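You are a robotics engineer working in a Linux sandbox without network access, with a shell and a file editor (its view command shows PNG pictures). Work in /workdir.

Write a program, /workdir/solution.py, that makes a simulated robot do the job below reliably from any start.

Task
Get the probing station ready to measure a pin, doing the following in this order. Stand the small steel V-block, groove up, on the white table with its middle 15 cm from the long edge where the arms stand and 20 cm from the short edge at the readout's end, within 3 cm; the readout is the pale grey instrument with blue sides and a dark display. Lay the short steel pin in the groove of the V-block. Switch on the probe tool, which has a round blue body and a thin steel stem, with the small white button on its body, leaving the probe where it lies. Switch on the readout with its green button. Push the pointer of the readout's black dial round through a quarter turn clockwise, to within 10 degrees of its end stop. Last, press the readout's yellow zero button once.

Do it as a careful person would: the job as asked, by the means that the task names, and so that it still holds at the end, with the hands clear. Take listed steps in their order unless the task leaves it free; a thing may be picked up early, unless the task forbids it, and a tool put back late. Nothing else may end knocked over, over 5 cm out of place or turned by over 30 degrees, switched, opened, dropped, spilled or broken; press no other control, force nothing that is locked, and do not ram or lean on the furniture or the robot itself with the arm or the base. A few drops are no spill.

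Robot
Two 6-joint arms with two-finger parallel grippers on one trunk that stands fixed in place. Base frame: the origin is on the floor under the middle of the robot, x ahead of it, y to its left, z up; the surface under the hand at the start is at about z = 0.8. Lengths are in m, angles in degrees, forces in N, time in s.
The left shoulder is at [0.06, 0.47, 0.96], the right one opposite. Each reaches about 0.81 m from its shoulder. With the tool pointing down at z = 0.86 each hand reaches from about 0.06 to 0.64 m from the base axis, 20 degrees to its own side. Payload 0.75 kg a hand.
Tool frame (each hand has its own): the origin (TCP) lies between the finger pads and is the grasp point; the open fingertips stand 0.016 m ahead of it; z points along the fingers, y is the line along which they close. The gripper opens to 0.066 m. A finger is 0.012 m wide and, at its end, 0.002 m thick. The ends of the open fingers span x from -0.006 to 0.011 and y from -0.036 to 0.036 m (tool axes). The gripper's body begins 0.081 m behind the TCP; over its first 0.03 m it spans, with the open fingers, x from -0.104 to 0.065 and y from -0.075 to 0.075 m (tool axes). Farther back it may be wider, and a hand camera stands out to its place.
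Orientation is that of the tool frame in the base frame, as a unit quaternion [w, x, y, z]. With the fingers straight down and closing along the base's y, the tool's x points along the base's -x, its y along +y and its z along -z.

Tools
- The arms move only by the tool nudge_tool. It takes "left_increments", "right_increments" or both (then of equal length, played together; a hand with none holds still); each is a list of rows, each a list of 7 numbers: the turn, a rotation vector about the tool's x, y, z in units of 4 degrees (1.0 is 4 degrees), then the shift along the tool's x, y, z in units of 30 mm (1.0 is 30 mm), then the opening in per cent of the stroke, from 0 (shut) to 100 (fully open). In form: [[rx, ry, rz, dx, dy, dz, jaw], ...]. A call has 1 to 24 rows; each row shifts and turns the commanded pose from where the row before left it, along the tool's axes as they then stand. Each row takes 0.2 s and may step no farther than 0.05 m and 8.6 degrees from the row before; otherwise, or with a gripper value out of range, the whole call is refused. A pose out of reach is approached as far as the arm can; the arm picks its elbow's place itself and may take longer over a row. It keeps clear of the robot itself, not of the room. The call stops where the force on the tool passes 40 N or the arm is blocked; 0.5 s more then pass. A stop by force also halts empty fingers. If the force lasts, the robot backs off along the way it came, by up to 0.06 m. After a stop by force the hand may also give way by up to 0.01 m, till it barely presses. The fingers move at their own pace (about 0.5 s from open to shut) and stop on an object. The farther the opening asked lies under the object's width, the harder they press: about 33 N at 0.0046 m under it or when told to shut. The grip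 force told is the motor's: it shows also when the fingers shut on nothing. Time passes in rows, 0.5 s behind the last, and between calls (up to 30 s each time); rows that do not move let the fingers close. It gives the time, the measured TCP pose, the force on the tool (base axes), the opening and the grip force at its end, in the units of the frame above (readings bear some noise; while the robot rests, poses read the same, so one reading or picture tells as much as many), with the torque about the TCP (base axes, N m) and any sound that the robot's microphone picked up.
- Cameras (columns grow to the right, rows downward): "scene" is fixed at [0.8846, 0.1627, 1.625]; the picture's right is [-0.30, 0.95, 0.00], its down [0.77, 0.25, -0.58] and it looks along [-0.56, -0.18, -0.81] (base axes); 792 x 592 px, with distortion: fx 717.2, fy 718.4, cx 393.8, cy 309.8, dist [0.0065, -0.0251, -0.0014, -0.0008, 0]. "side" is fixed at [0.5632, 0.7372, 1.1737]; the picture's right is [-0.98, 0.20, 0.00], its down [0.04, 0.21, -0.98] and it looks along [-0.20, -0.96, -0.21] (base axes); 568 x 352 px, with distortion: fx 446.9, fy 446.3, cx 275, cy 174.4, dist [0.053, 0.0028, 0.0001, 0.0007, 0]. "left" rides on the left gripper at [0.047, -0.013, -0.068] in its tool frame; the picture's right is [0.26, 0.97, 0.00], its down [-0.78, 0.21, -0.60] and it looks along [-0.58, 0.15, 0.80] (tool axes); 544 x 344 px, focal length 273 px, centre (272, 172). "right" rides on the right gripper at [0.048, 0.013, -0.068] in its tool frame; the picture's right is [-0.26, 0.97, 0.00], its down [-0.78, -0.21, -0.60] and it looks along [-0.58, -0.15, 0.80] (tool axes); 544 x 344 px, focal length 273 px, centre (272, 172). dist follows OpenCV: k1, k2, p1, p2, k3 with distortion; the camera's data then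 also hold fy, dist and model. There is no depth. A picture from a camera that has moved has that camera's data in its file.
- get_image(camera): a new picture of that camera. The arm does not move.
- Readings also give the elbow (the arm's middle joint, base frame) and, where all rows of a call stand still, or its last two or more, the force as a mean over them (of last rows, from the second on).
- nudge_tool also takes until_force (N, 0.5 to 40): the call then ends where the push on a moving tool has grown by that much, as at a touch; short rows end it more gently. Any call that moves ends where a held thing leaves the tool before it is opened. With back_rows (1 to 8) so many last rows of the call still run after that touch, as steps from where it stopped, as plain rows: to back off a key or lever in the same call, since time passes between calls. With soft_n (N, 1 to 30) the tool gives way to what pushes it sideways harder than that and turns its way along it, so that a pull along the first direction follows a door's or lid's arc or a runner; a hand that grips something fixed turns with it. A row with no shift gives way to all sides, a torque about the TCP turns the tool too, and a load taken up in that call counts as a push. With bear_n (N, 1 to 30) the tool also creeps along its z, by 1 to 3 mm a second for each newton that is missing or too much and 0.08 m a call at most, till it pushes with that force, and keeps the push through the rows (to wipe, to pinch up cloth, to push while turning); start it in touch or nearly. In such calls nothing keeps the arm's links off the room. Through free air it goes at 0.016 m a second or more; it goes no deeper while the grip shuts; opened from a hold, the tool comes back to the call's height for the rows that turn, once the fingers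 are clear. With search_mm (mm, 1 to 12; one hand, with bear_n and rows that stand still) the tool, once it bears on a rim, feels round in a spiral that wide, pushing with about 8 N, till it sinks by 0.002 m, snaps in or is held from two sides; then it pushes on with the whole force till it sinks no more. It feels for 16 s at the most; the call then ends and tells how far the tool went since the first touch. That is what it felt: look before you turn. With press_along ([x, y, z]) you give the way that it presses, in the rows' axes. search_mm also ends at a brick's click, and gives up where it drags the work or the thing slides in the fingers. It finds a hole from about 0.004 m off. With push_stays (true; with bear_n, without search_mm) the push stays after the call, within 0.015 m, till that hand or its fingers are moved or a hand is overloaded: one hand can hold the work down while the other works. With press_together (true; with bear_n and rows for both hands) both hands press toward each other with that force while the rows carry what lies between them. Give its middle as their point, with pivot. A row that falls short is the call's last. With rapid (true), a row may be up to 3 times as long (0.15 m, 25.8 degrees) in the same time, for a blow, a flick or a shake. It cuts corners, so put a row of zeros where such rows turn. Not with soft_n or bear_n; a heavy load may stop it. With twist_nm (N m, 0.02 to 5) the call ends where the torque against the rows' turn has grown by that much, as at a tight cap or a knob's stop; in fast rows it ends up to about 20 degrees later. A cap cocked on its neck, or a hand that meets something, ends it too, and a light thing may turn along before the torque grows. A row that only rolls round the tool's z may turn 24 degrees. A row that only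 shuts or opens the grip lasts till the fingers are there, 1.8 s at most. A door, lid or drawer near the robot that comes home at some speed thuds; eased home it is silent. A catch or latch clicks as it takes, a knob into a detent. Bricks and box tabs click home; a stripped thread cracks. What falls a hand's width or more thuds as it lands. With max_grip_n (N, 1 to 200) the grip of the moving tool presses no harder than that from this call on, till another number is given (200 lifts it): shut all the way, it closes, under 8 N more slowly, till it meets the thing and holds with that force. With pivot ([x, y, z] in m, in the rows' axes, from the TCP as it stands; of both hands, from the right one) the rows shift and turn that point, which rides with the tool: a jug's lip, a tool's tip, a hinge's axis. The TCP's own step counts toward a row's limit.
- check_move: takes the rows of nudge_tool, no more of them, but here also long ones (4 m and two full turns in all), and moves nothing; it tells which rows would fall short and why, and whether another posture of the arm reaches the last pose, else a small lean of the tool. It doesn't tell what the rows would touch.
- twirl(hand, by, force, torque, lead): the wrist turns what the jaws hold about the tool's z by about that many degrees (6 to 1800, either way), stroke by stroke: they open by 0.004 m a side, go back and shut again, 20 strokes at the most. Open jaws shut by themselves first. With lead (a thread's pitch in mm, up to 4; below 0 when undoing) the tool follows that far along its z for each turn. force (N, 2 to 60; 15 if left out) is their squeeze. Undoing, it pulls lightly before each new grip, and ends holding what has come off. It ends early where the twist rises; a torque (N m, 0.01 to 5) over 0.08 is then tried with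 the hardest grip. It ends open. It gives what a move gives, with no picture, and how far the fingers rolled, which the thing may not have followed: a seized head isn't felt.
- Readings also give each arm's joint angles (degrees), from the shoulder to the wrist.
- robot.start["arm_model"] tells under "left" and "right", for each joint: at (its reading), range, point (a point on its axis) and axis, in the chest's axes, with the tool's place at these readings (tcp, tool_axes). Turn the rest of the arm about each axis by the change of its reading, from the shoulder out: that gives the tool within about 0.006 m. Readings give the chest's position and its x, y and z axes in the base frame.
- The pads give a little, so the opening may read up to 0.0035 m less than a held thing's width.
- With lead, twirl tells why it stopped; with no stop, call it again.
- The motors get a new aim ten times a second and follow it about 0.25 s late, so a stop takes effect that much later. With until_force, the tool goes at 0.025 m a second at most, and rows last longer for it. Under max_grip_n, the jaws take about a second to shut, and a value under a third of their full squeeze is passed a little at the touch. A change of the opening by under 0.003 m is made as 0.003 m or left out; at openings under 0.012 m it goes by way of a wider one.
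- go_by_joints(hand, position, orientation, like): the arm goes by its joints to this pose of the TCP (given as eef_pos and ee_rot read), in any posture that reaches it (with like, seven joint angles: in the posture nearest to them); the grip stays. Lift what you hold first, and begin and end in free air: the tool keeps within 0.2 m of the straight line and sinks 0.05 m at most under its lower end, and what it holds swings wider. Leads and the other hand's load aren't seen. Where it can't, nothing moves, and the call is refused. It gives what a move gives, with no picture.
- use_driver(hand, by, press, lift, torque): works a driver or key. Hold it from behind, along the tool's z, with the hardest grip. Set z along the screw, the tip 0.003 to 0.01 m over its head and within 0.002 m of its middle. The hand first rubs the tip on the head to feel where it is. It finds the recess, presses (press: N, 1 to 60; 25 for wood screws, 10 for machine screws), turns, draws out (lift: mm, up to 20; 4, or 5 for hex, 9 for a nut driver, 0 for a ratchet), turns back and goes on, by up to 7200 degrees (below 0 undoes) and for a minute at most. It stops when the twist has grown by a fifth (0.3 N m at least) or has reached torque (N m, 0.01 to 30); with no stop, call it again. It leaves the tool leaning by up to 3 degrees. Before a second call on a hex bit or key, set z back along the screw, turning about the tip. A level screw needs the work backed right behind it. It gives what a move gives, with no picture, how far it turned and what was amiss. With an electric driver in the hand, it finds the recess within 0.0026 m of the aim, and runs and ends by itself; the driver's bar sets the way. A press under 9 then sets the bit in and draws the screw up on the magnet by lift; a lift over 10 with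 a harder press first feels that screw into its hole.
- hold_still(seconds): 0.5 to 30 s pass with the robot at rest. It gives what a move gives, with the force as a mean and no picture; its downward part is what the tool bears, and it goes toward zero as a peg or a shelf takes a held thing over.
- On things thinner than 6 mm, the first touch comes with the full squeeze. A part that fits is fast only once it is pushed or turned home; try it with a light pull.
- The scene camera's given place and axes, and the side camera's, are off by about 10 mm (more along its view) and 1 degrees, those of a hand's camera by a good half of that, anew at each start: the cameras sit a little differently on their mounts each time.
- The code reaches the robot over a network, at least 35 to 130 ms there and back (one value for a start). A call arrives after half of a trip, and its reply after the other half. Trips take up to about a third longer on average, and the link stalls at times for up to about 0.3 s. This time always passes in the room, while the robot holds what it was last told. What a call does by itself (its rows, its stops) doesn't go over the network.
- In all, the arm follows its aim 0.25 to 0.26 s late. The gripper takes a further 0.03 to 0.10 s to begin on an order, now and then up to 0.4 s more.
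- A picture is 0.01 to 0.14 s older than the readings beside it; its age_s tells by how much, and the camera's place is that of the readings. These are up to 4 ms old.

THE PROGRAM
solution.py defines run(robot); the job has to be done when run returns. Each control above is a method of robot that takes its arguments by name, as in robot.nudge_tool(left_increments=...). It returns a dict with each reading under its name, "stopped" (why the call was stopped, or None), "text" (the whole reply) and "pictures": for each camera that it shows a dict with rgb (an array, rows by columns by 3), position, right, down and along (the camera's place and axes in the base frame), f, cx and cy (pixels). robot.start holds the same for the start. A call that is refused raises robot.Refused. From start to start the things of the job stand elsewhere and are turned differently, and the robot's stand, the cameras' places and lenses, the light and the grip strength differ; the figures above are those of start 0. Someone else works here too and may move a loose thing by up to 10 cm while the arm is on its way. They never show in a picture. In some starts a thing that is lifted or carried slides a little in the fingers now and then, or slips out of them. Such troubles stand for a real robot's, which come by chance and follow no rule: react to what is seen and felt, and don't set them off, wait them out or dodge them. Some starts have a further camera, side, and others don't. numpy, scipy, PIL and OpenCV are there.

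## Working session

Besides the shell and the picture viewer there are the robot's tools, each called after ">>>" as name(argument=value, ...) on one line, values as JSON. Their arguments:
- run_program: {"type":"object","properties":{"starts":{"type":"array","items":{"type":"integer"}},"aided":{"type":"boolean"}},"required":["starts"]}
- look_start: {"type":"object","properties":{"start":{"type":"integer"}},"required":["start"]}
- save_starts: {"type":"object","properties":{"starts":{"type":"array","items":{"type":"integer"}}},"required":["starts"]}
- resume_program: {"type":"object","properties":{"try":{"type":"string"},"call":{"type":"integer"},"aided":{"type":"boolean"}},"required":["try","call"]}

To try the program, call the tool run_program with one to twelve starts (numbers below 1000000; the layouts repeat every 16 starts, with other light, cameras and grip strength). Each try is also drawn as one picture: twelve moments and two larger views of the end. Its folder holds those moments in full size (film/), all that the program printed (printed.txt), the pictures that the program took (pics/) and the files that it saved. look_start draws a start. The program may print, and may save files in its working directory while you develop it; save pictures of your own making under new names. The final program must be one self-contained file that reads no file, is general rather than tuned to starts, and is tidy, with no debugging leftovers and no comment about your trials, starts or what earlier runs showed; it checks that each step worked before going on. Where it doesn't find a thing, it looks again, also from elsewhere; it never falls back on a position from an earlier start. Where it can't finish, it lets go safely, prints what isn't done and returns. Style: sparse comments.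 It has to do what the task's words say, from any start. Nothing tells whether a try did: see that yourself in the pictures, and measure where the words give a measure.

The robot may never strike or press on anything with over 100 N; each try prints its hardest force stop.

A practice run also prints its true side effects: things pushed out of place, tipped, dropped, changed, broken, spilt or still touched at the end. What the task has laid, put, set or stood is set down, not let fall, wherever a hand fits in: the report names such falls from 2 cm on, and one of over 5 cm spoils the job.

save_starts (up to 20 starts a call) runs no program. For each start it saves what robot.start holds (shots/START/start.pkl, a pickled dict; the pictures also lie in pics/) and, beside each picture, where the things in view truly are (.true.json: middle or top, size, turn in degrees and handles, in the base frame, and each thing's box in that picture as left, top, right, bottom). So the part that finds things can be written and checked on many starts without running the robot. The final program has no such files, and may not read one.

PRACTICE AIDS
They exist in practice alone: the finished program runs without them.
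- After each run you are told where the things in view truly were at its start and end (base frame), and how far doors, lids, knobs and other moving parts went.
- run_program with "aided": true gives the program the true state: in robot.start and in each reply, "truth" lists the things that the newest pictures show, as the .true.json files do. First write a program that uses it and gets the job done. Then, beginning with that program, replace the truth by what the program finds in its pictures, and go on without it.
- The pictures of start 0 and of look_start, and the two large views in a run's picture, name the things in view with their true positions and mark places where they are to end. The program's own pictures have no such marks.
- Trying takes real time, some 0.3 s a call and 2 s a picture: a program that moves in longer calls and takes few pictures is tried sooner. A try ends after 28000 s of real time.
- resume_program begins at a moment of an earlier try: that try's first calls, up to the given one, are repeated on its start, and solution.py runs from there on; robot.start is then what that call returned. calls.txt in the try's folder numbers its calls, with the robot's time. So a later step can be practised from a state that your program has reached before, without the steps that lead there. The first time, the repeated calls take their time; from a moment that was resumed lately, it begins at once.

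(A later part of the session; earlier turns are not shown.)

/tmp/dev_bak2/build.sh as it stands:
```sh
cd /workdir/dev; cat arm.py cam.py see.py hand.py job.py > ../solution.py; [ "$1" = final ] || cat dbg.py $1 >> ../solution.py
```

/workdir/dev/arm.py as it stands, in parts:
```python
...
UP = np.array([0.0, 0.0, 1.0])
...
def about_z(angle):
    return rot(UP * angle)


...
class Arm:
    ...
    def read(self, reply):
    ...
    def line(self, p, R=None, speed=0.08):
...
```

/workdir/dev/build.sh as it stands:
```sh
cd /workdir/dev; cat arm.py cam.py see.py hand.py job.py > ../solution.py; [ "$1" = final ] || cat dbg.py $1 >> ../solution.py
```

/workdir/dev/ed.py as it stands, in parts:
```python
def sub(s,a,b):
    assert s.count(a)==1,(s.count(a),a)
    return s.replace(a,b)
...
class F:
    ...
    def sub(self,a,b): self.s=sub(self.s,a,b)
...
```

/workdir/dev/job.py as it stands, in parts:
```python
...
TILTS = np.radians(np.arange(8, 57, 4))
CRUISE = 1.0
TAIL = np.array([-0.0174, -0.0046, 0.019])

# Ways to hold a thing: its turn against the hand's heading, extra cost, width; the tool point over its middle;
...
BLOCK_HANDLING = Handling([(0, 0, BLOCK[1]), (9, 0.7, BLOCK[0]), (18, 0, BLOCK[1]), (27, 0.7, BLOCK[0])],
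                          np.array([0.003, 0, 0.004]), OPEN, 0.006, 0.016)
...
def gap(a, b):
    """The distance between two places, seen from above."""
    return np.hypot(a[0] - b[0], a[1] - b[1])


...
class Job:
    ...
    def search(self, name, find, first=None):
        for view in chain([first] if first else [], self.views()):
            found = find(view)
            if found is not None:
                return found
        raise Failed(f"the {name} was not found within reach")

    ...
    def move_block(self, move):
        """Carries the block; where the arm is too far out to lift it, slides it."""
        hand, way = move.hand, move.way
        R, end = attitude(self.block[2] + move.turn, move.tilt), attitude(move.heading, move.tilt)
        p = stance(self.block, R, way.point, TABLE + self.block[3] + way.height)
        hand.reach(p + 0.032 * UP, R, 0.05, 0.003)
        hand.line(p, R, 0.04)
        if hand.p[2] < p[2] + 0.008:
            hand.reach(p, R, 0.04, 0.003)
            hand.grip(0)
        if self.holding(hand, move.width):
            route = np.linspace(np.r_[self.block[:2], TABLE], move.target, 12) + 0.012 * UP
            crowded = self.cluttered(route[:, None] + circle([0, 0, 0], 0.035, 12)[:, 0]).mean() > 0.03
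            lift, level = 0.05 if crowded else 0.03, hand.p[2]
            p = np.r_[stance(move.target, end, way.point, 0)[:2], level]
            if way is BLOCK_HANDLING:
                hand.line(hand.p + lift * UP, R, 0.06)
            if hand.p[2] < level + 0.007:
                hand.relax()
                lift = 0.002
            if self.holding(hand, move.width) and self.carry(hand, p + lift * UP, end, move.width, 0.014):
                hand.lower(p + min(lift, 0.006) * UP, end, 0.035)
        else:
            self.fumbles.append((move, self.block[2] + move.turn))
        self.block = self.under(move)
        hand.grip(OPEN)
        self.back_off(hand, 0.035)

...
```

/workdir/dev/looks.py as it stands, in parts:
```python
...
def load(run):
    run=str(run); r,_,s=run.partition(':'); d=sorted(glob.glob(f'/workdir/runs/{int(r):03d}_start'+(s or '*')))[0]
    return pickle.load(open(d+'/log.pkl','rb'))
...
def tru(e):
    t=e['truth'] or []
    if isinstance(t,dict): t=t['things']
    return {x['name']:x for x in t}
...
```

```bash
cd /workdir && sed -n 331,600p dev/job.py; cat dev/dbg.py dev/res.py dev/ed.py
```

```text
        for attempt in range(16):
            pose = self.easy_pose([self.surveyor], self.goal + 0.07 * UP)
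            judged = gap(self.block, self.goal) < 0.045 and self.view_block(*pose, 0.15 + 0.02 * (attempt % 3))
            if judged and self.block_stands(0.012):
                return
            move, was = self.plan_block(), self.block
            self.block, ready = self.inspect(move, was, measure_block)
            if self.block is None:
                self.misses.append(was)
                self.block = self.search("V-block", self.spot_block)
            if ready:
                if judged and gap(self.block, was) < 0.035:
                    move = move._replace(target=move.target + np.r_[(self.block - was)[:2], 0])
                self.move_block(move)
        raise Failed("the V-block did not get to its place")

    def take_pin(self, move):
        hand, way = move.hand, move.way
        R = attitude(self.pin[2] + move.turn, move.tilt)
        hand.grip(way.opening)
        hand.reach(stance(self.pin, R, way.point, TABLE + 0.018), R, 0.04, 0.003)
        hand.lower(stance(self.pin, R, way.point, TABLE + 0.008), R, 0.035)
        hand.grip(0)
        return self.holding(hand, move.width) and self.carry(hand, hand.p + 0.042 * UP, R, move.width)

    def put_pin(self, move):
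        """Lays the held pin in the groove, or back on the table if the block is no longer in its place."""
        hand, way = move.hand, move.way
        R = attitude(move.heading, move.tilt)
        held = way.point + list(product((-0.026, 0.026), (-0.004, 0.004), (-0.006, 0.003)))
        for short in (0.012, 0.0, 0.024):
            p = stance(self.block, R, way.point, TABLE + 0.049) - short * heading(move.heading)
            if not self.carry(hand, p, R, move.width, 0.005):
                return
            view = self.hide_readout(hand.look())
            view.hide(hand.p + held @ hand.R.T, 2)
            seen = remeasure_block(view, self.block)
            if seen is not None:
                break
        else:
            R = attitude(self.pin[2] + move.turn, move.tilt)
            if self.carry(hand, stance(self.pin, R, way.point, TABLE + 0.045), R, move.width):
                hand.lower(stance(self.pin, R, way.point, TABLE + 0.012), R, 0.035)
            return
        self.block = seen
        R = attitude(move.heading + wrap(seen[2] - move.heading, np.pi), move.tilt)
        p = stance(seen, R, way.point, TABLE + seen[3] + APEX + 0.009)
        if self.carry(hand, p + 0.016 * UP, R, move.width, 0.002):
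            hand.line(p, R, 0.02)

    def view_groove(self, move, distance):
        return move and self.view_block(move.hand, attitude(move.heading, move.tilt), distance)

    def pin_laid(self):
        for distance in (0.145, 0.13, 0.17):
            view = self.view_groove(self.plan_pin(self.block), distance)
            if view and pin_in_groove(view, self.block):
                return True
        return False

    def lay_pin(self):
        for attempt in range(16):
            if self.pin is None:
                if self.released and self.pin_laid():
                    return
                self.pin = self.search("pin", self.spot_pin)
            if not self.block_stands(0.035):
                self.stand_block()
            move, was = self.plan_pin(self.pin), self.pin
            if not (self.view_groove(move, 0.145 + 0.02 * (attempt % 3)) and self.block_stands(0.035)):
                continue
            self.pin, ready = self.inspect(move, was, lambda view, *at: measure_pin(self.hide_steel(view), *at))
            if self.pin is None:
                self.misses.append(was)
            if not ready:
                continue
            if self.take_pin(move):
                self.put_pin(move)
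            else:
                self.fumbles.append((move, self.pin[2] + move.turn))
            self.pin = self.under(move)
            move.hand.grip(0.014)
            self.back_off(move.hand, 0.03)
            if gap(self.pin, self.block) < 0.04:
                self.pin, self.released = None, True
        raise Failed("the pin did not get into the groove")

    def keep_block(self):
        """Checks from afar that the block has stayed in its place, and puts things right if it has not."""
        self.park()
        for score, *place in scan(self.hide_readout(self.overview()), block_outline, self.goal, 0.02):
            if score > 0.25 and gap(place, self.goal) < 0.018:
                return
        self.stand_block()
        self.lay_pin()

    # Controls

    def press(self, hand, R, point, corner):
        """Presses a button once with the shut fingers; tells whether it clicked."""
        hand.grip(0)
        p = point - R @ corner
        hand.reach(p + 0.012 * UP, R, 0.05)
        hand.heard = ""
        for depth in np.arange(0.001, 0.017, 0.003):
            hand.line(p - depth * UP, R, 0.015)
            if "click" in hand.heard:
                break
        hand.line(p + 0.025 * UP, R, 0.06)
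        return "click" in hand.heard

    def switch_probe(self):
        presses = 0
        for _ in range(10):
            if self.probe is None:
                self.probe = self.search("probe", self.spot_probe)
            hand, R = self.easy_pose(self.hands, self.probe)
            for distance, radius in ((0.19, 0.14), (0.125, 0.03)):
                was, view = self.probe, self.look_at(hand, R, self.probe, distance)
                score, self.probe = find_probe(view, was, radius)
                if score < 0.25:
                    self.probe = None
                    break
            else:
                if presses and probe_lit(view, self.probe, self.panel[2]):
                    return
                if np.linalg.norm(self.probe - was) < 0.015:
                    self.press(hand, R, self.probe, NOSE)
                    presses += 1
        raise Failed("the probe did not switch on")

    def on_panel(self, point):
        return about_z(self.panel[2]) @ point + [*self.panel[:2], PANEL + self.panel[3]]

    def face_panel(self):
        """Picks the hand and its attitude: fingers low and flat, the camera over them."""
        poses = []
        for hand, turn, tilt, roll in product(self.hands, np.radians(np.arange(-40, 41, 5)),
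                                              np.radians(np.arange(34, 59, 4)), (8, 15, 25)):
            R = attitude(self.panel[2] + turn, tilt, np.radians(180 + roll))
            spots = [self.on_panel(at) - R @ HEEL for at in (GREEN, np.array([-0.01, -0.01, 0.01]))]
            cost = max(strain(hand, p, R) for p in spots) + 2 * tilt ** 2 + (turn / 0.45) ** 2 + ((roll - 8) / 20) ** 2
            poses.append((cost, hand, R, spots))
        for cost, hand, R, spots in sorted(poses, key=lambda pose: pose[0])[:150]:
            joints = [hand.kin.solve(p, R) for p in spots]
            if all(q is not None and abs(q[5]) < 2.9 for q in joints) and joints[0][5] * joints[1][5] > 0:
                return hand, R
        raise Failed("the readout is out of reach")

    def view_panel(self, control):
        """Measures the readout anew, with the shut fingers near a control; gives the picture."""
        hand, R = self.stand
        for attempt in range(6):
            if attempt in (3, 5):
                self.panel = self.search("readout", self.spot_panel)
            if attempt or not self.panel[3]:
                view = self.look_at(hand, R, self.on_panel(YELLOW), 0.2 + 0.02 * attempt, 0)
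                score, *place = find_panel(view, self.panel, 0.2)
                seen = measure_panel(view, np.r_[place, 0, 0, 0]) if score > 0.5 else None
                if seen is None:
                    continue
                self.panel = seen
            view = self.look_at(hand, R, self.on_panel(0.6 * control + 0.4 * YELLOW), 0.14 + 0.004 * attempt, 0)
            seen = measure_panel(view, self.panel)
            if seen is not None:
                self.panel = seen
                return view
        raise Failed("the readout's controls were not found")

    def press_panel(self, button):
        self.view_panel(button)
        return self.press(*self.stand, self.on_panel(button), HEEL)

    def switch_readout(self):
        self.stand = self.face_panel()
        for _ in range(4):
            self.press_panel(GREEN)
            if display_lit(self.look_at(*self.stand, self.on_panel([-0.05, 0.04, 0]), 0.2), self.panel):
                return
        raise Failed("the readout did not light up")

    def push_dial(self, hand, R, angle):
        """Pushes the tail of the pointer round with the flat of the right finger, as hard as it takes."""
        hand.grip(OPEN)
        nose = NOSE + [0, hand.opening / 2, 0]
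        slant = wrap(self.panel[2] - np.arctan2(R[1, 2], R[0, 2])) + 0.1
        angles, path, normals = np.arange(angle - 0.15, np.radians(105), 0.02), [], []
        for turned in angles:
            overlap = 0.006 + 0.014 * max(slant - turned, 0)
            path.append(self.on_panel(about_z(-turned) @ TAIL + overlap * heading(-max(slant, turned))))
            normals.append(heading(self.panel[2] - max(slant, turned) + np.pi / 2))
        path = np.array(path) - R @ nose
        hand.reach(path[0] - 0.009 * normals[0] + 0.02 * UP, R, 0.05, 0.003)
        hand.reach(path[0] - 0.009 * normals[0], R, 0.03, 0.003)
        force, at = np.zeros(3), 0
        for _ in range(40):
            aim = path[min(at + 10, len(path) - 1)]
            hand.push(aim, R, force)
            now = hand.p + (hand.R - R) @ nose
            at = (((path - now) * normals).sum(1)[:-1] < 0).sum()
            force += 400 * (aim - now) * [1, 1, 0]
            if angles[at] > np.radians(86) or np.linalg.norm(force) > (13 if angles[at] < np.radians(72) else 7):
                break
        hand.relax()
        hand.line(hand.p - 0.006 * heading(self.panel[2]), R, 0.03)
        hand.line(hand.p + 0.03 * UP, R, 0.05)

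    def turn_dial(self):
        for _ in range(8):
            angle = dial_angle(self.view_panel(0.02 * UP), self.panel)
            if angle is None:
                continue
            if angle > np.radians(84):
                return
            self.push_dial(*self.stand, angle)
        raise Failed("the dial did not get to its end stop")

    def zero(self):
        if not any(self.press_panel(YELLOW) for _ in range(4)):
            raise Failed("the zero button did not click")

    def leave(self):
        for hand in self.busy:
            if hand.jaw == 0 and hand.opening > 0.003:
                hand.lower(hand.p, hand.R, 0.08)
                hand.grip(hand.opening + 0.012)
        self.park()


def run(robot):
    job = Job(robot)
    steps = [("find the V-block and its place", job.survey), ("stand the V-block there", job.stand_block),
             ("lay the pin in the groove", job.lay_pin), ("check the V-block's place", job.keep_block),
             ("switch on the probe", job.switch_probe), ("switch on the readout", job.switch_readout),
             ("turn the dial", job.turn_dial), ("press the zero button", job.zero),
             ("check the V-block's place at the end", job.keep_block)]
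    try:
        while steps:
            steps[0][1]()
            steps.pop(0)
    except (Failed, robot.Refused) as reason:
        print(f"Stopped: {reason}. Not done: {', '.join(name for name, _ in steps)}.")
    try:
        job.leave()
    except (Failed, robot.Refused) as reason:
        print(f"An arm is not back in its resting place: {reason}.")


import pickle, time, traceback
np.set_printoptions(precision=4, suppress=True, linewidth=200)
LOG, LINES, MOVES = [], [], []
def say(*a):
    LINES.append(' '.join(str(x) for x in a))
def _wrapf(name, fmt):
    f = globals()[name]
    def g(*a, **k):
        r = f(*a, **k)
        say('   ', name, f'#{len(LOG) - 1}', fmt(g, r))
        if LOG and isinstance(a[0], View) and a[0].dist is None: LOG[-1]['clear'] = a[0].clear.astype(np.uint8)
        if LOG: LOG[-1].setdefault('calls', []).append((name, [x for x in a if not isinstance(x, View) and not callable(x)], r))
        return r
    globals()[name] = g
_S = np.array([1000, 1000, 57.3, 1000, 57.3, 57.3])
_x = lambda x: None if x is None else (x * _S).round(1)
_wrapf('measure_block', lambda g, r: f'{_x(g.last[0])} share {g.last[1]:.2f}')
_wrapf('remeasure_block', lambda g, r: f'{_x(g.last[0])} share {g.last[1]:.2f}')
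_wrapf('measure_pin', lambda g, r: f'{_x(r)} {g.last[:2, 0].round(2)}')
_wrapf('measure_panel', lambda g, r: f'{_x(g.last[0])} share {g.last[1]:.2f}')
_wrapf('dial_angle', lambda g, r: f'{None if r is None else round(np.degrees(r))} {g.last[0]:.3f}')
_wrapf('pin_in_groove', lambda g, r: f'{r} {g.last:.2f}')
_wrapf('probe_lit', lambda g, r: f'{r} {g.last:.3f}')
_wrapf('display_lit', lambda g, r: f'{r} {g.last:.3f}')
_wrapf('find_probe', lambda g, r: r)
_wrapf('find_panel', lambda g, r: r)
_wrapf('find_corner', lambda g, r: r)
def _wrapm(cls, name, fmt):
    f = getattr(cls, name)
    def g(self, *a, **k):
        r = f(self, *a, **k)
        t = fmt(self, a, r)
        if t: say(t)
        return r
    setattr(cls, name, g)
def _look(h, a, v):
    LOG.append(dict(side=h.side, rgb=v.rgb.astype(np.uint8), view={k: x for k, x in v.__dict__.items() if k not in ('rgb', 'clear')}, clear=v.clear.astype(np.uint8), p=h.p, R=h.R, q=h.q, opening=h.opening, truth=h.reply.get('truth'), told=h.told, mount=h.mount, time=h.reply['time']))
    return f'  look #{len(LOG) - 1} {h.side} t={h.reply["time"]} mount {((h.mount[0] - h.told[0]) * 1000).round(1)} {h.mount_share:.2f}'
_wrapm(Hand, 'look', _look)
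_st = lambda h: f'q {np.degrees(h.q).round(0)} F {h.force.round(0)} op {h.opening}' + (' CLICK' if 'click' in h.reply['text'] else '') + (' THUD' if 'thud' in h.reply['text'] else '') + (f' STOP {h.reply["stopped"][:150]}' if h.reply['stopped'] else '')
_wrapm(Arm, 'line', lambda h, a, r: f'      line {h.side[0]} {a[0].round(3)} err {((h.p - a[0]) * 1000).round(1)} {_st(h)}')
_wrapm(Arm, 'travel', lambda h, a, r: f'      travel {h.side[0]} {a[0].round(3)} err {((h.p - a[0]) * 1000).round(1)} {_st(h)}')
_wrapm(Arm, 'jump', lambda h, a, r: None if r else f'      jump {_st(h)}')
def _push(h, a, r):
    j = JOBS[-1]; T = about_z(j.panel[2]); n = (h.p + h.R @ (NOSE + [0, h.opening / 2, 0]) - j.on_panel(0 * UP)) @ T * 1000
    return f'      push {(a[2] @ T)[:2].round()} nose {n.round(1)}' + (' CLICK' if 'click' in h.reply['text'] else '')
JOBS = []
_wrapm(Job, '__init__', lambda j, a, r: JOBS.append(j))
_wrapm(Job, 'face_panel', lambda j, a, r: f'FACE {r[0].side} tilt {np.degrees(np.arccos(-r[1][2, 2])):.0f} heading {np.degrees(np.arctan2(r[1][1, 2], r[1][0, 2]) - j.panel[2]):.0f} y-up {r[1][2, 1]:.2f}')
_wrapm(Arm, 'push', _push)
_wrapm(Arm, 'grip', lambda h, a, r: f'      grip {a[0]} -> {h.opening}')
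_mv = lambda j, a, m: m and f'PLAN {"DRAG " if m.way is BLOCK_DRAGGING else ""}{m.hand.side} tilt {np.degrees(m.tilt):.0f} turn {np.degrees(m.turn):.0f} heading {np.degrees(m.heading):.0f} to {m.target[:2].round(3)} cost {j.cost:.1f}'
_wrapm(Job, 'search', lambda j, a, r: f'SEARCH {a[0]} {r}')
_wrapm(Job, 'plan_block', _mv)
_wrapm(Job, 'plan_pin', _mv)
_wrapm(Job, 'survey', lambda j, a, r: f'SURVEY goal {j.goal} shift {j.shift} block {_x(j.block)} pin {_x(j.pin)} probe {j.probe}')
for _n in ('stand_block', 'lay_pin', 'switch_probe', 'switch_readout', 'turn_dial', 'zero', 'keep_block'):
    _wrapm(Job, _n, lambda j, a, r, n=_n: f'DONE {n} t={max(h.reply["time"] for h in j.hands)}')
_scan = scan
def scan(view, outline, centre, radius, *a, **k):
    r = _scan(view, outline, centre, radius, *a, **k)
    if view.dist is not None and radius == 0.02: say('KEEP', r[:1], np.round(r[:1, 1:3] - centre[:2], 4))
    return r
_nudge = Arm.read
def _read(h, reply):
    if reply.get('stopped'): say('      STOPPED', h.side, reply['stopped'][:200])
    _nudge(h, reply)
    if hasattr(h, 'command'): MOVES.append(dict(side=h.side, command=h.command, q=h.q, p=h.p, R=h.R, force=h.force, moment=reply[h.side + '_moment'], opening=h.opening, line=len(LINES), time=reply['time']))
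Arm.read = _read
_run = run
def run(robot):
    try:
        _run(robot)
    except Exception:
        print(traceback.format_exc()[-900:])
    finally:
        pickle.dump(LOG, open('log.pkl', 'wb'))
        pickle.dump(MOVES, open('moves.pkl', 'wb'))
        open('trace.txt', 'w').write('\n'.join(LINES) + '\n')
        print('stops', sum('STOP' in l for l in LINES), 'looks', len(LOG), 'plans', sum(l.startswith('PLAN') for l in LINES), [l for l in LINES if l.startswith('DONE')][-1:])
__name__='x'
exec(open('/workdir/dev/looks.py').read())
import re
for d in sorted(glob.glob(f'/workdir/runs/{int(sys.argv[1]):03d}_start*'),key=lambda d:int(d.split('start')[1])):
    T=open(d+'/trace.txt').read(); L=pickle.load(open(d+'/log.pkl','rb')); t={}
    for e in L: t.update(tru(e))
    out=d.split('start')[1]+' '
    if 'table readout end' in t and 'vee block' in t:
        e=t['table readout end']; g=np.array(e['top'])+about_z(np.radians(e['yaw']+90))@[0,0.16,0]
        b=np.array(t['vee block']['centre']); p=np.array(t['steel dowel pin']['centre'])
        est=np.array(re.search(r'SURVEY goal \[(.*?)\]',T)[1].split(),float)
        out+='goal err %s block err %.0f pin off %.0f'%(((est-g)[:2]*1e3).round(),np.linalg.norm((b-g)[:2])*1e3,np.linalg.norm((p-b)[:2])*1e3)
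    f=lambda pat:' '.join(re.findall(pat,T))
    print(out,'| grips',f(r'grip 0 -> (0.0\d*[1-9]\d*)'),'| held',f(r'remeasure_block.*share (\S+)'),'| groove',f(r'pin_in_groove #\d+ \w+ (\S+)'),'| lcd',f(r'probe_lit #\d+ \w+ (\S+)'),'| panel',min(re.findall(r'measure_panel.*share (\S+)',T) or ['-']),'| dial',f(r'dial_angle #\d+ (\S+)'),'| clicks',len(re.findall(r'line.*CLICK',T)),'| stops',f(r'STOPPED.*?: the (\w+)'),'| searches',T.count('SEARCH')-3,'thud',T.count('THUD'))
def sub(s,a,b):
    assert s.count(a)==1,(s.count(a),a)
    return s.replace(a,b)
def between(s,a,b,new):
    i=s.index(a); j=s.index(b,i)
    return s[:i]+new+s[j:]
class F:
    def __init__(self,n): self.n=f'/workdir/dev/{n}.py'; self.s=open(self.n).read()
    def __enter__(self): return self
    def __exit__(self,t,*a):
        if t is None: open(self.n,'w').write(self.s)
    def sub(self,a,b): self.s=sub(self.s,a,b)
    def between(self,a,b,new): self.s=between(self.s,a,b,new)
```

```bash
cd /workdir && export OMP_NUM_THREADS=1 && python3 dev/res.py 22; grep -B14 -A8 STOPPED runs/022_start71/trace.txt | cut -c1-220
```

```text
49 goal err [-5.  1.] block err 6 pin off 1 | grips 0.0396 0.0497 0.0065 | held 0.82 | groove 0.19 | lcd 0.046 | panel 0.74 | dial 0 88 | clicks 3 | stops  | searches 0 thud 0
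52 goal err [-10. -11.] block err 14 pin off 5 | grips 0.0397 0.0066 | held 0.64 | groove 0.21 | lcd 0.201 | panel 0.71 | dial -1 90 | clicks 3 | stops  | searches 0 thud 0
54 goal err [-0. -3.] block err 7 pin off 1 | grips 0.0397 0.0067 | held 0.63 | groove 0.19 | lcd 0.036 | panel 0.77 | dial 1 87 | clicks 3 | stops  | searches 0 thud 0
56 goal err [-1. -2.] block err 4 pin off 1 | grips 0.0401 0.0065 | held 0.87 | groove 0.18 | lcd 0.050 | panel 0.75 | dial 2 87 | clicks 3 | stops  | searches 0 thud 0
58 goal err [-0.  5.] block err 5 pin off 2 | grips 0.0499 0.0064 | held 0.68 | groove 0.28 | lcd 0.094 | panel 0.75 | dial -2 88 | clicks 3 | stops  | searches 0 thud 0
59 goal err [0. 1.] block err 4 pin off 1 | grips 0.0397 0.0066 | held 0.87 | groove 0.18 | lcd 0.110 | panel 0.73 | dial 0 90 | clicks 3 | stops  | searches 0 thud 0
66 goal err [8. 8.] block err 19 pin off 2 | grips 0.0504 0.0067 | held 0.80 | groove 0.22 0.20 0.23 | lcd 0.045 | panel 0.75 | dial 1 88 | clicks 3 | stops  | searches 0 thud 0
69 goal err [ 2. 17.] block err 17 pin off 7 | grips 0.0395 0.0066 | held 0.89 | groove 0.17 0.19 0.17 | lcd 0.124 | panel 0.68 | dial 1 90 | clicks 3 | stops  | searches 0 thud 0
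71 goal err [ 5. -3.] block err 5 pin off 4 | grips 0.0396 0.0062 | held 0.83 | groove 0.15 | lcd 0.137 | panel 0.72 | dial 1 88 | clicks 3 | stops force | searches 0 thud 0
73 goal err [-7. 15.] block err 7 pin off 1 | grips 0.0398 0.0063 0.0398 | held 0.65 | groove 0.22 0.20 | lcd 0.050 | panel 0.75 | dial -5 87 | clicks 3 | stops  | searches 0 thud 0
      travel l [0.28 0.47 1.14] err [ 0.4 -0.5  1.2] q [  0. -24.  98.   0. 106.   0.] F [11. -2.  8.] op 0.066
      travel r [ 0.595 -0.121  1.   ] err [ 0.2 -0.8 -1.6] q [ 27.  31.  69.  30.  39. -42.] F [-15.  -8.  -1.] op 0.066
      grip 0.066 -> 0.066
      line r [ 0.595 -0.121  0.886] err [0.2 0.2 1.6] q [ 28.  39.  78.  46.  26. -61.] F [4. 1. 5.] op 0.066
  look #1 right t=28.1 mount [-0.7  0.9  7.8] 1.00
    measure_block #1 [648.9 -61.2  53.1   2.6  -0.4   0.9] share 0.94
      grip 0.066 -> 0.066
      line r [ 0.633 -0.089  0.861] err [-2.5 -1.2 -0.9] q [ 28.  51.  61.  40.  29. -53.] F [-19. -11.   3.] op 0.066
  look #2 right t=35.6 mount [-0.7  0.9  7.8] 1.00
    measure_block #2 [649.5 -60.   53.3   1.1   0.1   0.4] share 0.92
      line r [ 0.649 -0.061  0.857] err [ 0.7 -1.4 -1.7] q [ 30.  59.  45.  31.  34. -43.] F [-24. -13.   2.] op 0.066
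      line r [ 0.649 -0.061  0.825] err [-2.5 -0.6 -1.5] q [ 30.  61.  47.  34.  31. -46.] F [5. 2. 5.] op 0.066
      line r [ 0.649 -0.061  0.825] err [-1.5 -0.4 -0.9] q [ 30.  61.  47.  35.  31. -47.] F [-23. -12.   5.] op 0.066
      grip 0 -> 0.0396
      STOPPED right stopped in row 5 (right hand): the force on the tool passed its limit at 40 N (the readings are from after the stop); the commanded pose is now the measured one
      line r [ 0.648 -0.061  0.854] err [ -3.1  -2.  -29.5] q [ 30.  61.  47.  33.  32. -45.] F [ 4.  2. -3.] op 0.0396
      line r [0.499 0.039 0.826] err [ 1.7 -1.5 -2.4] q [49. 49. 71.  4. 12. -5.] F [16. 16. -8.] op 0.0396
      line r [0.499 0.039 0.826] err [ 1.3 -1.5 -2.4] q [49. 49. 71.  4. 12. -5.] F [ 17.  16. -10.] op 0.0396
      line r [0.499 0.039 0.823] err [ 0.  -1.2  0.8] q [49. 49. 72.  3. 11. -3.] F [ 12.  11. -10.] op 0.0396
      line r [0.499 0.039 0.82 ] err [ 0.3 -0.3  3.2] q [49. 49. 72.  3. 11. -4.] F [-8. -9.  9.] op 0.0396
      line r [0.499 0.039 0.817] err [1.  1.6 6.2] q [49. 49. 72.  4. 10. -5.] F [-15. -15.   8.] op 0.0396
      grip 0.066 -> 0.0657
      line r [0.5   0.041 0.859] err [ 0.1 -0.2 -0.6] q [49. 46. 71.  3. 14. -3.] F [-1. -2. -9.] op 0.0657
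```

```bash
cd /workdir && for s in 69 66; do echo == $s; grep -E "SURVEY|PLAN|measure_block|KEEP|DONE|find_corner" runs/022_start$s/trace.txt | cut -c1-200; done
```

```text
== 69
    find_corner #-1 (array([0.2042, 0.0832, 0.8   ]), np.float64(0.8115781021773633), True)
    find_corner #0 (array([0.2483, 0.0877, 0.8   ]), np.float64(0.7853981633974483), True)
SURVEY goal [0.4967 0.0589 0.8   ] shift [0.0441 0.0045 0.    ] block [600.8  66.  172.5   0.    0.    0. ] pin [566.  -82.8  45.    0.    0.    0. ] probe [0.538 0.241 0.867]
PLAN left tilt 48 turn 180 heading 250 to [0.497 0.059] cost 12.5
    measure_block #1 [587.6  63.9 174.9  -1.7   0.8   1.3] share 0.88
    measure_block #2 [586.9  62.7  -5.1  -3.2   1.1   0.8] share 0.81
    measure_block #3 [500.8  64.   71.1  -5.7   1.1   1.5] share 0.76
PLAN right tilt 40 turn 0 heading 71 to [0.501 0.064] cost 7.8
DONE stand_block t=68.2
PLAN right tilt 40 turn 0 heading 71 to [0.501 0.064] cost 7.8
PLAN right tilt 40 turn 0 heading 71 to [0.501 0.064] cost 7.8
    measure_block #4 [505.5  52.4  70.8   1.5   0.5   2.1] share 0.86
PLAN right tilt 40 turn 0 heading 71 to [0.506 0.052] cost 6.8
    remeasure_block #7 [505.3  52.6  71.2   0.9   1.    1.4] share 0.89
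PLAN right tilt 48 turn 0 heading 71 to [0.505 0.053] cost 5.1
    measure_block #8 [506.8  52.9  70.8   2.8   1.    1.7] share 0.92
DONE lay_pin t=130.7
KEEP [[0.3974 0.5123 0.0709 1.309 ]] [[0.0156 0.012 ]]
    measure_block #9 [499.7  65.5  70.4  -5.2   0.2   1.7] share 0.85
DONE stand_block t=144.4
PLAN right tilt 48 turn 0 heading 70 to [0.5   0.065] cost 5.8
    measure_block #10 [506.5  51.9  71.3   1.5   1.5   1.4] share 0.74
DONE lay_pin t=157.7
DONE keep_block t=157.7
DONE switch_probe t=194.1
DONE switch_readout t=218.0
DONE turn_dial t=247.6
DONE zero t=255.3
KEEP [[0.4052 0.5135 0.0733 1.1781]] [[0.0168 0.0144]]
    measure_block #21 [499.4  65.4  70.7  -5.8  -0.    1.1] share 0.82
DONE stand_block t=267.0
PLAN right tilt 48 turn 0 heading 71 to [0.499 0.065] cost 5.9
    measure_block #22 [506.4  52.5  70.6   2.2   0.6   1.8] share 0.74
DONE lay_pin t=279.9
DONE keep_block t=279.9
== 66
    find_corner #-1 (array([0.2518, 0.258 , 0.8   ]), np.float64(0.00872664625997165), True)
    find_corner #0 (array([0.2366, 0.2871, 0.8   ]), np.float64(-0.11344640137963143), True)
SURVEY goal [0.3884 0.0885 0.8   ] shift [-0.0152  0.0291  0.    ] block [496.4  43.2  90.    0.    0.    0. ] pin [327.2 -30.    0.    0.    0.    0. ] probe [0.526 0.205 0.867]
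PLAN left tilt 36 turn 270 heading 270 to [0.388 0.088] cost 4.7
    measure_block #1 [494.2  17.1  83.8   2.6   2.3  -0.4] share 0.72
    measure_block #2 [494.1  19.4  83.3   0.9   2.2  -0.7] share 0.75
    measure_block #3 [395.8  89.2   0.3  -3.6   2.2  -2.1] share 0.84
PLAN left tilt 8 turn 0 heading 0 to [0.396 0.089] cost 2.6
DONE stand_block t=76.2
PLAN left tilt 8 turn 0 heading 0 to [0.396 0.089] cost 2.6
PLAN left tilt 8 turn 0 heading 0 to [0.396 0.089] cost 2.6
    measure_block #4 [397.3  91.9   0.3  -1.5   0.1  -0.5] share 0.84
PLAN left tilt 8 turn 0 heading 0 to [0.397 0.092] cost 2.6
    remeasure_block #7 [396.7  89.9   0.1  -1.3   2.   -0.9] share 0.80
PLAN left tilt 8 turn 0 heading 0 to [0.397 0.09 ] cost 0.3
    measure_block #8 [397.4  90.6   0.7  -1.9   2.1  -0.3] share 0.87
DONE lay_pin t=130.0
KEEP [[0.5332 0.3992 0.1077 0.1309]] [[0.0108 0.0192]]
    measure_block #9 [395.2  89.8   0.6  -3.3   2.3  -2.3] share 0.82
DONE stand_block t=142.4
PLAN left tilt 8 turn 0 heading 1 to [0.395 0.09 ] cost 0.4
    measure_block #10 [397.6  90.4   0.7  -1.7   2.2  -0.4] share 0.87
DONE lay_pin t=153.2
DONE keep_block t=153.2
DONE switch_probe t=178.3
DONE switch_readout t=203.6
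DONE turn_dial t=234.6
DONE zero t=244.0
KEEP [[0.5343 0.3992 0.1077 0.1309]] [[0.0108 0.0192]]
    measure_block #21 [394.8  90.    0.7  -3.5   2.2  -2.7] share 0.78
DONE stand_block t=255.8
PLAN left tilt 8 turn 0 heading 1 to [0.395 0.09 ] cost 0.4
    measure_block #22 [397.4  90.3   0.6  -1.4   2.1  -0.3] share 0.85
DONE lay_pin t=266.9
DONE keep_block t=266.9
```

```bash
cd /workdir && export OMP_NUM_THREADS=1 && ls runs | sed 's/_start.*//' | uniq -c | tr '\n' ' '; cat > dev/t_keep.py <<'E'
__name__='x'
exec(open('/workdir/dev/looks.py').read())
import re,os
for d in sorted(glob.glob('/workdir/runs/0*_start*')):
    if not os.path.exists(d+'/trace.txt') or not os.path.exists(d+'/log.pkl'): continue
    T=open(d+'/trace.txt').read()
    K=re.findall(r'KEEP \[\[(.*?)\]\] \[\[(.*?)\]\]',T)
    if not K: continue
    L=pickle.load(open(d+'/log.pkl','rb')); t={}
    for e in L: t.update(tru(e))
    if 'table readout end' not in t or 'vee block' not in t: continue
    e=t['table readout end']; g=np.array(e['top'])+about_z(np.radians(e['yaw']+90))@[0,0.16,0]
    b=np.array(t['vee block']['centre'])
    off=np.array(K[-1][1].split(),float)*1e3
    whole=re.search(r'find_corner #-1.*(True|False)',T)
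    tr=(b-g)[:2]*1e3
    print(d.split('/')[-1], 'whole',whole and whole[1],'score',K[-1][0].split()[0],'true',tr.round(),'scene',off.round(),'diff',np.linalg.norm(off-tr).round(), 'err',np.linalg.norm(tr).round())
E
python3 dev/t_keep.py
```

```text
      1 002       1 003       1 004       1 005       1 008       2 009       3 010       2 011       1 012       1 013       3 014       3 015       8 016       8 017      10 018       6 019       6 020       8 021      10 022 017_start11 whole True score 0.5243 true [4. 0.] scene [2. 4.] diff 4.0 err 4.0
017_start12 whole True score 0.5494 true [-3.  1.] scene [-8. 11.] diff 11.0 err 3.0
017_start14 whole True score 0.456 true [15.  2.] scene [18.  1.] diff 3.0 err 15.0
017_start7 whole True score 0.5878 true [4. 4.] scene [2. 6.] diff 3.0 err 6.0
017_start8 whole True score 0.5544 true [7. 0.] scene [7. 1.] diff 1.0 err 7.0
018_start13 whole True score 0.478 true [ 3. -5.] scene [ 13. -10.] diff 11.0 err 6.0
018_start15 whole True score 0.6031 true [5. 3.] scene [ 8. -2.] diff 6.0 err 6.0
018_start16 whole True score 0.5767 true [6. 1.] scene [4. 2.] diff 3.0 err 6.0
018_start17 whole True score 0.5201 true [ 2. 10.] scene [-2. 12.] diff 5.0 err 10.0
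018_start18 whole True score 0.5185 true [4. 5.] scene [ 1. 12.] diff 8.0 err 6.0
018_start19 whole True score 0.4438 true [-9. -6.] scene [-19. -10.] diff 11.0 err 11.0
018_start20 whole True score 0.3725 true [-8. -6.] scene [-7. -6.] diff 1.0 err 10.0
018_start23 whole True score 0.6334 true [3. 2.] scene [1. 4.] diff 3.0 err 4.0
018_start3 whole True score 0.6175 true [-8. -6.] scene [-6. -6.] diff 2.0 err 10.0
020_start21 whole True score 0.4119 true [-5.  2.] scene [1. 6.] diff 7.0 err 5.0
020_start25 whole True score 0.4113 true [-5.  1.] scene [-5.  6.] diff 5.0 err 5.0
020_start35 whole True score 0.468 true [-8. -3.] scene [-7. -2.] diff 1.0 err 9.0
020_start37 whole True score 0.4142 true [ 4. 11.] scene [ 7. 14.] diff 5.0 err 12.0
020_start39 whole True score 0.5476 true [ 4. -0.] scene [-1.  0.] diff 5.0 err 4.0
021_start34 whole True score 0.4979 true [ 7. 12.] scene [ 7. 10.] diff 2.0 err 14.0
021_start35 whole True score 0.4602 true [-10.  -4.] scene [-10.  -4.] diff 1.0 err 11.0
021_start41 whole True score 0.464 true [0. 2.] scene [1. 6.] diff 4.0 err 2.0
021_start44 whole True score 0.5198 true [1. 5.] scene [2. 4.] diff 2.0 err 5.0
021_start45 whole True score 0.5109 true [-3. -9.] scene [-5. -1.] diff 8.0 err 9.0
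021_start46 whole True score 0.4095 true [17.  4.] scene [14. 12.] diff 8.0 err 17.0
021_start53 whole True score 0.3633 true [-3.  3.] scene [-11.   8.] diff 10.0 err 4.0
021_start55 whole True score 0.4828 true [5. 1.] scene [0. 4.] diff 6.0 err 5.0
022_start49 whole True score 0.5135 true [-5. -3.] scene [-6.  0.] diff 3.0 err 6.0
022_start52 whole True score 0.4871 true [-11.  -8.] scene [-11.  -4.] diff 4.0 err 14.0
022_start54 whole True score 0.4097 true [ 5. -5.] scene [2. 0.] diff 6.0 err 7.0
022_start56 whole True score 0.5482 true [3. 2.] scene [1. 1.] diff 2.0 err 4.0
022_start58 whole True score 0.4967 true [ 0. -5.] scene [ 4. -5.] diff 4.0 err 5.0
022_start59 whole True score 0.489 true [ 4. -1.] scene [ 6. -4.] diff 3.0 err 4.0
022_start66 whole True score 0.5343 true [16. 11.] scene [11. 19.] diff 10.0 err 19.0
022_start69 whole True score 0.4052 true [ 4. 17.] scene [17. 14.] diff 13.0 err 17.0
022_start71 whole True score 0.5848 true [4. 2.] scene [-1.  4.] diff 6.0 err 5.0
022_start73 whole True score 0.6236 true [-7.  1.] scene [-10.   5.] diff 5.0 err 7.0
```

```bash
cd /workdir && cat > dev/t_lift.py <<'E'
import glob,re,os,numpy as np
rows=[]
for d in sorted(glob.glob('/workdir/runs/0*_start*')):
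    if not os.path.exists(d+'/trace.txt'): continue
    L=open(d+'/trace.txt').read().split('\n')
    for i,l in enumerate(L):
        m=re.search(r'grip 0 -> (0.0[345]\d*)',l)
        if not m: continue
        stop=[('STOP' in x) for x in L[i+1:i+5]]
        nxt=[x for x in L[i+1:i+3] if 'line' in x][0]
        m=re.search(r'line (\w) \[(.*?)\] err \[(.*?)\] q \[(.*?)\]',nxt)
        p=np.array(m[2].split(),float); e=np.array(m[3].split(),float)
        sh=np.array([0.06,0.47 if m[1]=='l' else -0.47])
        rows.append((np.linalg.norm(p[:2]-sh),d.split('/')[-1],m[1],p[2],e[2],m[4],stop))
for r in sorted(rows)[-32:]: print('%.3f'%r[0],*r[1:])
E
python3 dev/t_lift.py
```

```text
0.578 022_start73 r 0.854 -10.3  36.  35.  88.  33.  29. -52. [False, False, False, False]
0.579 016_start9 r 0.848 -11.0  36.  36.  88.  33.  29. -52. [False, False, False, False]
0.581 021_start41 r 0.855 -10.6  36.  36.  84.  25.  34. -44. [False, False, False, False]
0.582 020_start25 r 0.854 -12.6  36.  37.  84.  25.  34. -45. [False, False, False, False]
0.587 021_start44 r 0.852 -12.5  34.  34.  97.  75.  10. -84. [False, False, False, False]
0.588 017_start12 r 0.856 -10.4  34.  33.  97.  72.  11. -81. [False, False, False, False]
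0.605 017_start15 l 0.851 -13.8 57. 44. 69. -8. 46. 20. [False, False, False, False]
0.606 018_start15 l 0.851 -13.0 57. 43. 69. -8. 46. 20. [False, False, False, False]
0.615 016_start8 l 0.848 -13.4  49.  45.  66.   5.  47. -11. [False, False, False, False]
0.615 017_start8 l 0.852 -13.1  49.  45.  66.   5.  47. -12. [False, False, False, False]
0.617 022_start56 l 0.851 -13.4  49.  46.  65.   4.  47. -11. [False, False, False, False]
0.622 016_start2 l 0.854 -12.3  54.  47.  65. -35.  48.  67. [False, False, False, False]
0.623 020_start53 l 0.849 -13.2  49.  45.  72. -42.  40.  70. [False, False, False, False]
0.625 016_start2 l 0.851 1.0  54.  47.  64. -35.  48.  66. [True, False, False, False]
0.625 022_start66 l 0.854 -11.5  54.  48.  64. -34.  49.  66. [False, False, False, False]
0.625 018_start18 l 0.855 -11.8  53.  49.  61. -28.  52.  60. [False, False, False, False]
0.626 021_start34 l 0.854 -11.9  55.  47.  67. -41.  46.  72. [False, False, False, False]
0.639 022_start59 l 0.851 -14.5  43.  46.  70.  36.  36. -58. [False, False, False, False]
0.639 016_start10 l 0.854 -12.6  48.  48.  65.  30.  43. -53. [False, False, False, False]
0.640 017_start11 l 0.852 -14.1  44.  48.  65.  28.  41. -50. [False, False, False, False]
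0.641 022_start58 l 0.851 -13.6  48.  47.  68.  37.  38. -59. [False, False, False, False]
0.663 010_start5 l 0.845 -26.1  45.  55.  56. -35.  44.  59. [False, False, True, False]
0.664 021_start53 l 0.85 -28.4  46.  54.  59. -43.  42.  66. [False, False, False, False]
0.666 022_start69 l 0.852 -29.1  46.  53.  62. -50.  39.  74. [False, False, False, False]
0.669 020_start37 l 0.849 -29.1  49.  55.  55. -33.  43.  55. [False, False, False, False]
0.697 020_start21 l 0.85 -29.0  53.  64.  41. -44.  49.  67. [False, True, False, False]
0.716 017_start7 r 0.853 -28.9  30.  61.  47.  31.  33. -43. [True, False, False, False]
0.716 018_start23 r 0.857 -28.3  30.  60.  46.  31.  34. -43. [False, True, False, False]
0.716 021_start55 r 0.854 -26.9  30.  63.  39.  24.  41. -35. [False, True, False, False]
0.716 022_start71 r 0.854 -29.5  30.  61.  47.  33.  32. -45. [True, False, False, False]
0.717 016_start7 r 0.851 -25.2  30.  61.  46.  31.  34. -43. [False, True, False, True]
0.717 020_start39 r 0.853 -28.8  30.  61.  46.  31.  33. -43. [False, False, False, False]
```

```bash
cd /workdir && cp -r dev /tmp/dev_bak3 && python3 - <<'E'
exec(open('/workdir/dev/ed.py').read())
with F('job') as f:
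    f.sub("""            if way is BLOCK_HANDLING:
                hand.line(hand.p + lift * UP, R, 0.06)""","""            if way is BLOCK_HANDLING and gap(hand.p, hand.kin.shoulder) < LIFT_REACH:
                hand.line(hand.p + lift * UP, R, 0.06)""")
    f.sub("CRUISE = 1.0\n","CRUISE = 1.0\nLIFT_REACH = 0.65\n")
E
sh dev/build.sh; cat dev/x_dial.py; cat dev/story.py
```

```text
def _run(robot):
    job = Job(robot)
    job.panel = job.spot_panel(job.overview(robot.start["pictures"]["scene"]))
    job.stand = job.face_panel()
    job.turn_dial()
__name__='x'
exec(open('/workdir/dev/looks.py').read())
import re
for run in sys.argv[1].split(','):
    L=load(run); r,s=run.split(':'); T=open(f'/workdir/runs/{int(r):03d}_start{s}/trace.txt').read().split('\n')
    print('=====',run); last={}
    for l in T:
        if l.startswith('DONE lay_pin') and len(sys.argv)<3: print(l); break
        m=re.match(r'  look #(\d+)',l)
        if m:
            t=tru(L[int(m[1])])
            for k,x in t.items():
                if any(w in k for w in ('vee block','pin','probe tool')) and 'centre' in x:
                    c=np.array(x['centre'])
                    if k not in last or np.linalg.norm(c-last[k])>0.003: print('     TRUE',k,c,x.get('yaw'),x.get('tilt'))
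                    last[k]=c
        elif 'STOPPED' in l or l.startswith(('PLAN','SEARCH','DONE','SURVEY','FACE')) or 'measure_' in l or 'pin_in' in l or 'dial_' in l or 'THUD' in l or 'grip 0 ' in l or '_lit' in l or 'KEEP' in l: print(l.strip()[:170])
```

>>> run_program(starts=[71,55,23,69], aided=true)

```text
start 71: the program ran to its end; ended at 229 s after 140 calls; force stops 0; side effects: none; picture: runs/023_start71/film.png
truly, at the start (base frame, m): vee block middle [0.647, -0.059, 0.816], turned -36.0 degrees; table readout end top [0.608, -0.071, 0.8], turned -45.0 degrees; steel dowel pin middle [0.544, -0.092, 0.804], turned -45.0 degrees; probe power button middle [0.521, 0.224, 0.865], slid to -0.0 (shut 0.0, open 0.002); readout power button middle [0.605, 0.31, 0.918], slid to -0.0 (shut 0.0, open 0.002); readout mode dial middle [0.689, 0.233, 0.924], turned to 0.0 degrees (shut 0.0, open 90.0); readout zero button middle [0.639, 0.276, 0.918], slid to -0.0 (shut 0.0, open 0.002); probe roller middle [0.407, 0.11, 0.832], turned to -0.0 degrees (shut 0.0, open 360.0); probe tool middle [0.468, 0.171, 0.832], turned -45.0 degrees
truly, at the end (base frame, m): vee block middle [0.498, 0.043, 0.816], turned -40.0 degrees; table readout end top [0.608, -0.071, 0.8], turned -45.0 degrees; steel dowel pin middle [0.496, 0.04, 0.823], turned -40.0 degrees; probe power button middle [0.52, 0.224, 0.865], slid to -0.0 (shut 0.0, open 0.002); readout power button middle [0.605, 0.31, 0.918], slid to -0.0 (shut 0.0, open 0.002); readout mode dial middle [0.689, 0.233, 0.924], turned to 90.0 degrees (shut 0.0, open 90.0); readout zero button middle [0.639, 0.276, 0.918], slid to -0.0 (shut 0.0, open 0.002)
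truly, parts that move: probe power button slides from 0 (shut) to 2 (open) mm: -0 at the start, -0 to 1.3 on the way, -0 at the end; readout power button slides from 0 (shut) to 2 (open) mm: -0 at the start, -0 to 0.8 on the way, -0 at the end; readout mode dial turns from 0 (shut) to 90 (open) degrees: 0 at the start, 0 to 90 on the way, 90 at the end; readout zero button slides from 0 (shut) to 2 (open) mm: -0 at the start, -0 to 2 on the way, -0 at the end; probe roller turns from 0 (shut) to 360 (open) degrees: -0 at the start, -0 to -0 on the way, 0 at the end; bench supply switch turns from 0 (shut) to 90 (open) degrees: 90 at the start, 90 to 90 on the way, 90 at the end
stops 0 looks 19 plans 6 ['DONE keep_block t=228.6']

start 55: the program ran to its end; ended at 220 s after 140 calls; force stops 0; side effects: none; picture: runs/023_start55/film.png
truly, at the start (base frame, m): vee block middle [0.647, -0.059, 0.816], turned -36.0 degrees; table readout end top [0.608, -0.071, 0.8], turned -45.0 degrees; steel dowel pin middle [0.544, -0.092, 0.804], turned -45.0 degrees; probe power button middle [0.521, 0.224, 0.865], slid to -0.0 (shut 0.0, open 0.002); readout power button middle [0.605, 0.31, 0.918], slid to -0.0 (shut 0.0, open 0.002); readout mode dial middle [0.689, 0.233, 0.924], turned to 0.0 degrees (shut 0.0, open 90.0); readout zero button middle [0.639, 0.276, 0.918], slid to -0.0 (shut 0.0, open 0.002); probe roller middle [0.407, 0.11, 0.832], turned to -0.0 degrees (shut 0.0, open 360.0); probe tool middle [0.468, 0.171, 0.832], turned -45.0 degrees
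truly, at the end (base frame, m): vee block middle [0.498, 0.04, 0.816], turned -40.0 degrees; table readout end top [0.608, -0.071, 0.8], turned -45.0 degrees; steel dowel pin middle [0.495, 0.037, 0.823], turned -40.0 degrees; probe power button middle [0.521, 0.223, 0.865], slid to -0.0 (shut 0.0, open 0.002); readout power button middle [0.605, 0.31, 0.918], slid to -0.0 (shut 0.0, open 0.002); readout mode dial middle [0.689, 0.233, 0.924], turned to 90.0 degrees (shut 0.0, open 90.0); readout zero button middle [0.639, 0.276, 0.918], slid to -0.0 (shut 0.0, open 0.002)
truly, parts that move: probe power button slides from 0 (shut) to 2 (open) mm: -0 at the start, -0 to 1.4 on the way, -0 at the end; readout power button slides from 0 (shut) to 2 (open) mm: -0 at the start, -0 to 1.5 on the way, -0 at the end; readout mode dial turns from 0 (shut) to 90 (open) degrees: 0 at the start, 0 to 90 on the way, 90 at the end; readout zero button slides from 0 (shut) to 2 (open) mm: -0 at the start, -0 to 1.2 on the way, -0 at the end; probe roller turns from 0 (shut) to 360 (open) degrees: -0 at the start, -0 to -0 on the way, 0 at the end; bench supply switch turns from 0 (shut) to 90 (open) degrees: 90 at the start, 90 to 90 on the way, 90 at the end
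stops 0 looks 19 plans 6 ['DONE keep_block t=219.5']

start 23: the program ran to its end; ended at 218 s after 136 calls; force stops 0; side effects: none; picture: runs/023_start23/film.png
truly, at the start (base frame, m): vee block middle [0.647, -0.059, 0.816], turned -36.0 degrees; table readout end top [0.608, -0.071, 0.8], turned -45.0 degrees; steel dowel pin middle [0.544, -0.092, 0.804], turned -45.0 degrees; probe power button middle [0.521, 0.224, 0.865], slid to -0.0 (shut 0.0, open 0.002); readout power button middle [0.605, 0.31, 0.918], slid to -0.0 (shut 0.0, open 0.002); readout mode dial middle [0.689, 0.233, 0.924], turned to 0.0 degrees (shut 0.0, open 90.0); readout zero button middle [0.639, 0.276, 0.918], slid to -0.0 (shut 0.0, open 0.002); probe roller middle [0.407, 0.11, 0.832], turned to -0.0 degrees (shut 0.0, open 360.0); probe tool middle [0.468, 0.171, 0.832], turned -45.0 degrees
truly, at the end (base frame, m): vee block middle [0.497, 0.042, 0.816], turned -40.0 degrees; table readout end top [0.608, -0.071, 0.8], turned -45.0 degrees; steel dowel pin middle [0.496, 0.041, 0.823], turned -40.0 degrees; probe power button middle [0.521, 0.224, 0.865], slid to -0.0 (shut 0.0, open 0.002); readout power button middle [0.605, 0.31, 0.918], slid to -0.0 (shut 0.0, open 0.002); readout mode dial middle [0.689, 0.233, 0.924], turned to 90.0 degrees (shut 0.0, open 90.0); readout zero button middle [0.639, 0.276, 0.918], slid to -0.0 (shut 0.0, open 0.002)
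truly, parts that move: probe power button slides from 0 (shut) to 2 (open) mm: -0 at the start, -0 to 2 on the way, -0 at the end; readout power button slides from 0 (shut) to 2 (open) mm: -0 at the start, -0 to 1.4 on the way, -0 at the end; readout mode dial turns from 0 (shut) to 90 (open) degrees: 0 at the start, 0 to 90 on the way, 90 at the end; readout zero button slides from 0 (shut) to 2 (open) mm: -0 at the start, -0 to 1.6 on the way, -0 at the end; probe roller turns from 0 (shut) to 360 (open) degrees: -0 at the start, -0 to -0 on the way, 0 at the end; bench supply switch turns from 0 (shut) to 90 (open) degrees: 90 at the start, 90 to 90 on the way, 90 at the end
stops 0 looks 19 plans 6 ['DONE keep_block t=217.5']

start 69: the program ran to its end; ended at 274 s after 158 calls; force stops 0; side effects: none; picture: runs/023_start69/film.png
truly, at the start (base frame, m): vee block middle [0.58, 0.054, 0.816], turned -97.0 degrees; table readout end top [0.608, -0.071, 0.8], turned -45.0 degrees; steel dowel pin middle [0.544, -0.092, 0.804], turned -45.0 degrees; probe power button middle [0.521, 0.224, 0.865], slid to -0.0 (shut 0.0, open 0.002); readout power button middle [0.605, 0.31, 0.918], slid to -0.0 (shut 0.0, open 0.002); readout mode dial middle [0.689, 0.233, 0.924], turned to 0.0 degrees (shut 0.0, open 90.0); readout zero button middle [0.639, 0.276, 0.918], slid to -0.0 (shut 0.0, open 0.002); probe roller middle [0.407, 0.11, 0.832], turned to -0.0 degrees (shut 0.0, open 360.0); probe tool middle [0.468, 0.171, 0.832], turned -45.0 degrees
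truly, at the end (base frame, m): vee block middle [0.498, 0.058, 0.816], turned 162.0 degrees; table readout end top [0.608, -0.071, 0.8], turned -45.0 degrees; steel dowel pin middle [0.498, 0.059, 0.824], turned -18.0 degrees; probe power button middle [0.522, 0.223, 0.865], slid to -0.0 (shut 0.0, open 0.002); readout power button middle [0.605, 0.31, 0.918], slid to -0.0 (shut 0.0, open 0.002); readout mode dial middle [0.689, 0.233, 0.924], turned to 90.0 degrees (shut 0.0, open 90.0); readout zero button middle [0.639, 0.276, 0.918], slid to -0.0 (shut 0.0, open 0.002)
truly, parts that move: probe power button slides from 0 (shut) to 2 (open) mm: -0 at the start, -0 to 2 on the way, -0 at the end; readout power button slides from 0 (shut) to 2 (open) mm: -0 at the start, -0 to 1.2 on the way, -0 at the end; readout mode dial turns from 0 (shut) to 90 (open) degrees: 0 at the start, 0 to 90 on the way, 90 at the end; readout zero button slides from 0 (shut) to 2 (open) mm: -0 at the start, -0 to 2 on the way, -0 at the end; probe roller turns from 0 (shut) to 360 (open) degrees: -0 at the start, -0 to -0 on the way, 0 at the end; bench supply switch turns from 0 (shut) to 90 (open) degrees: 90 at the start, 90 to 90 on the way, 90 at the end
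stops 0 looks 23 plans 8 ['DONE keep_block t=265.4']
```

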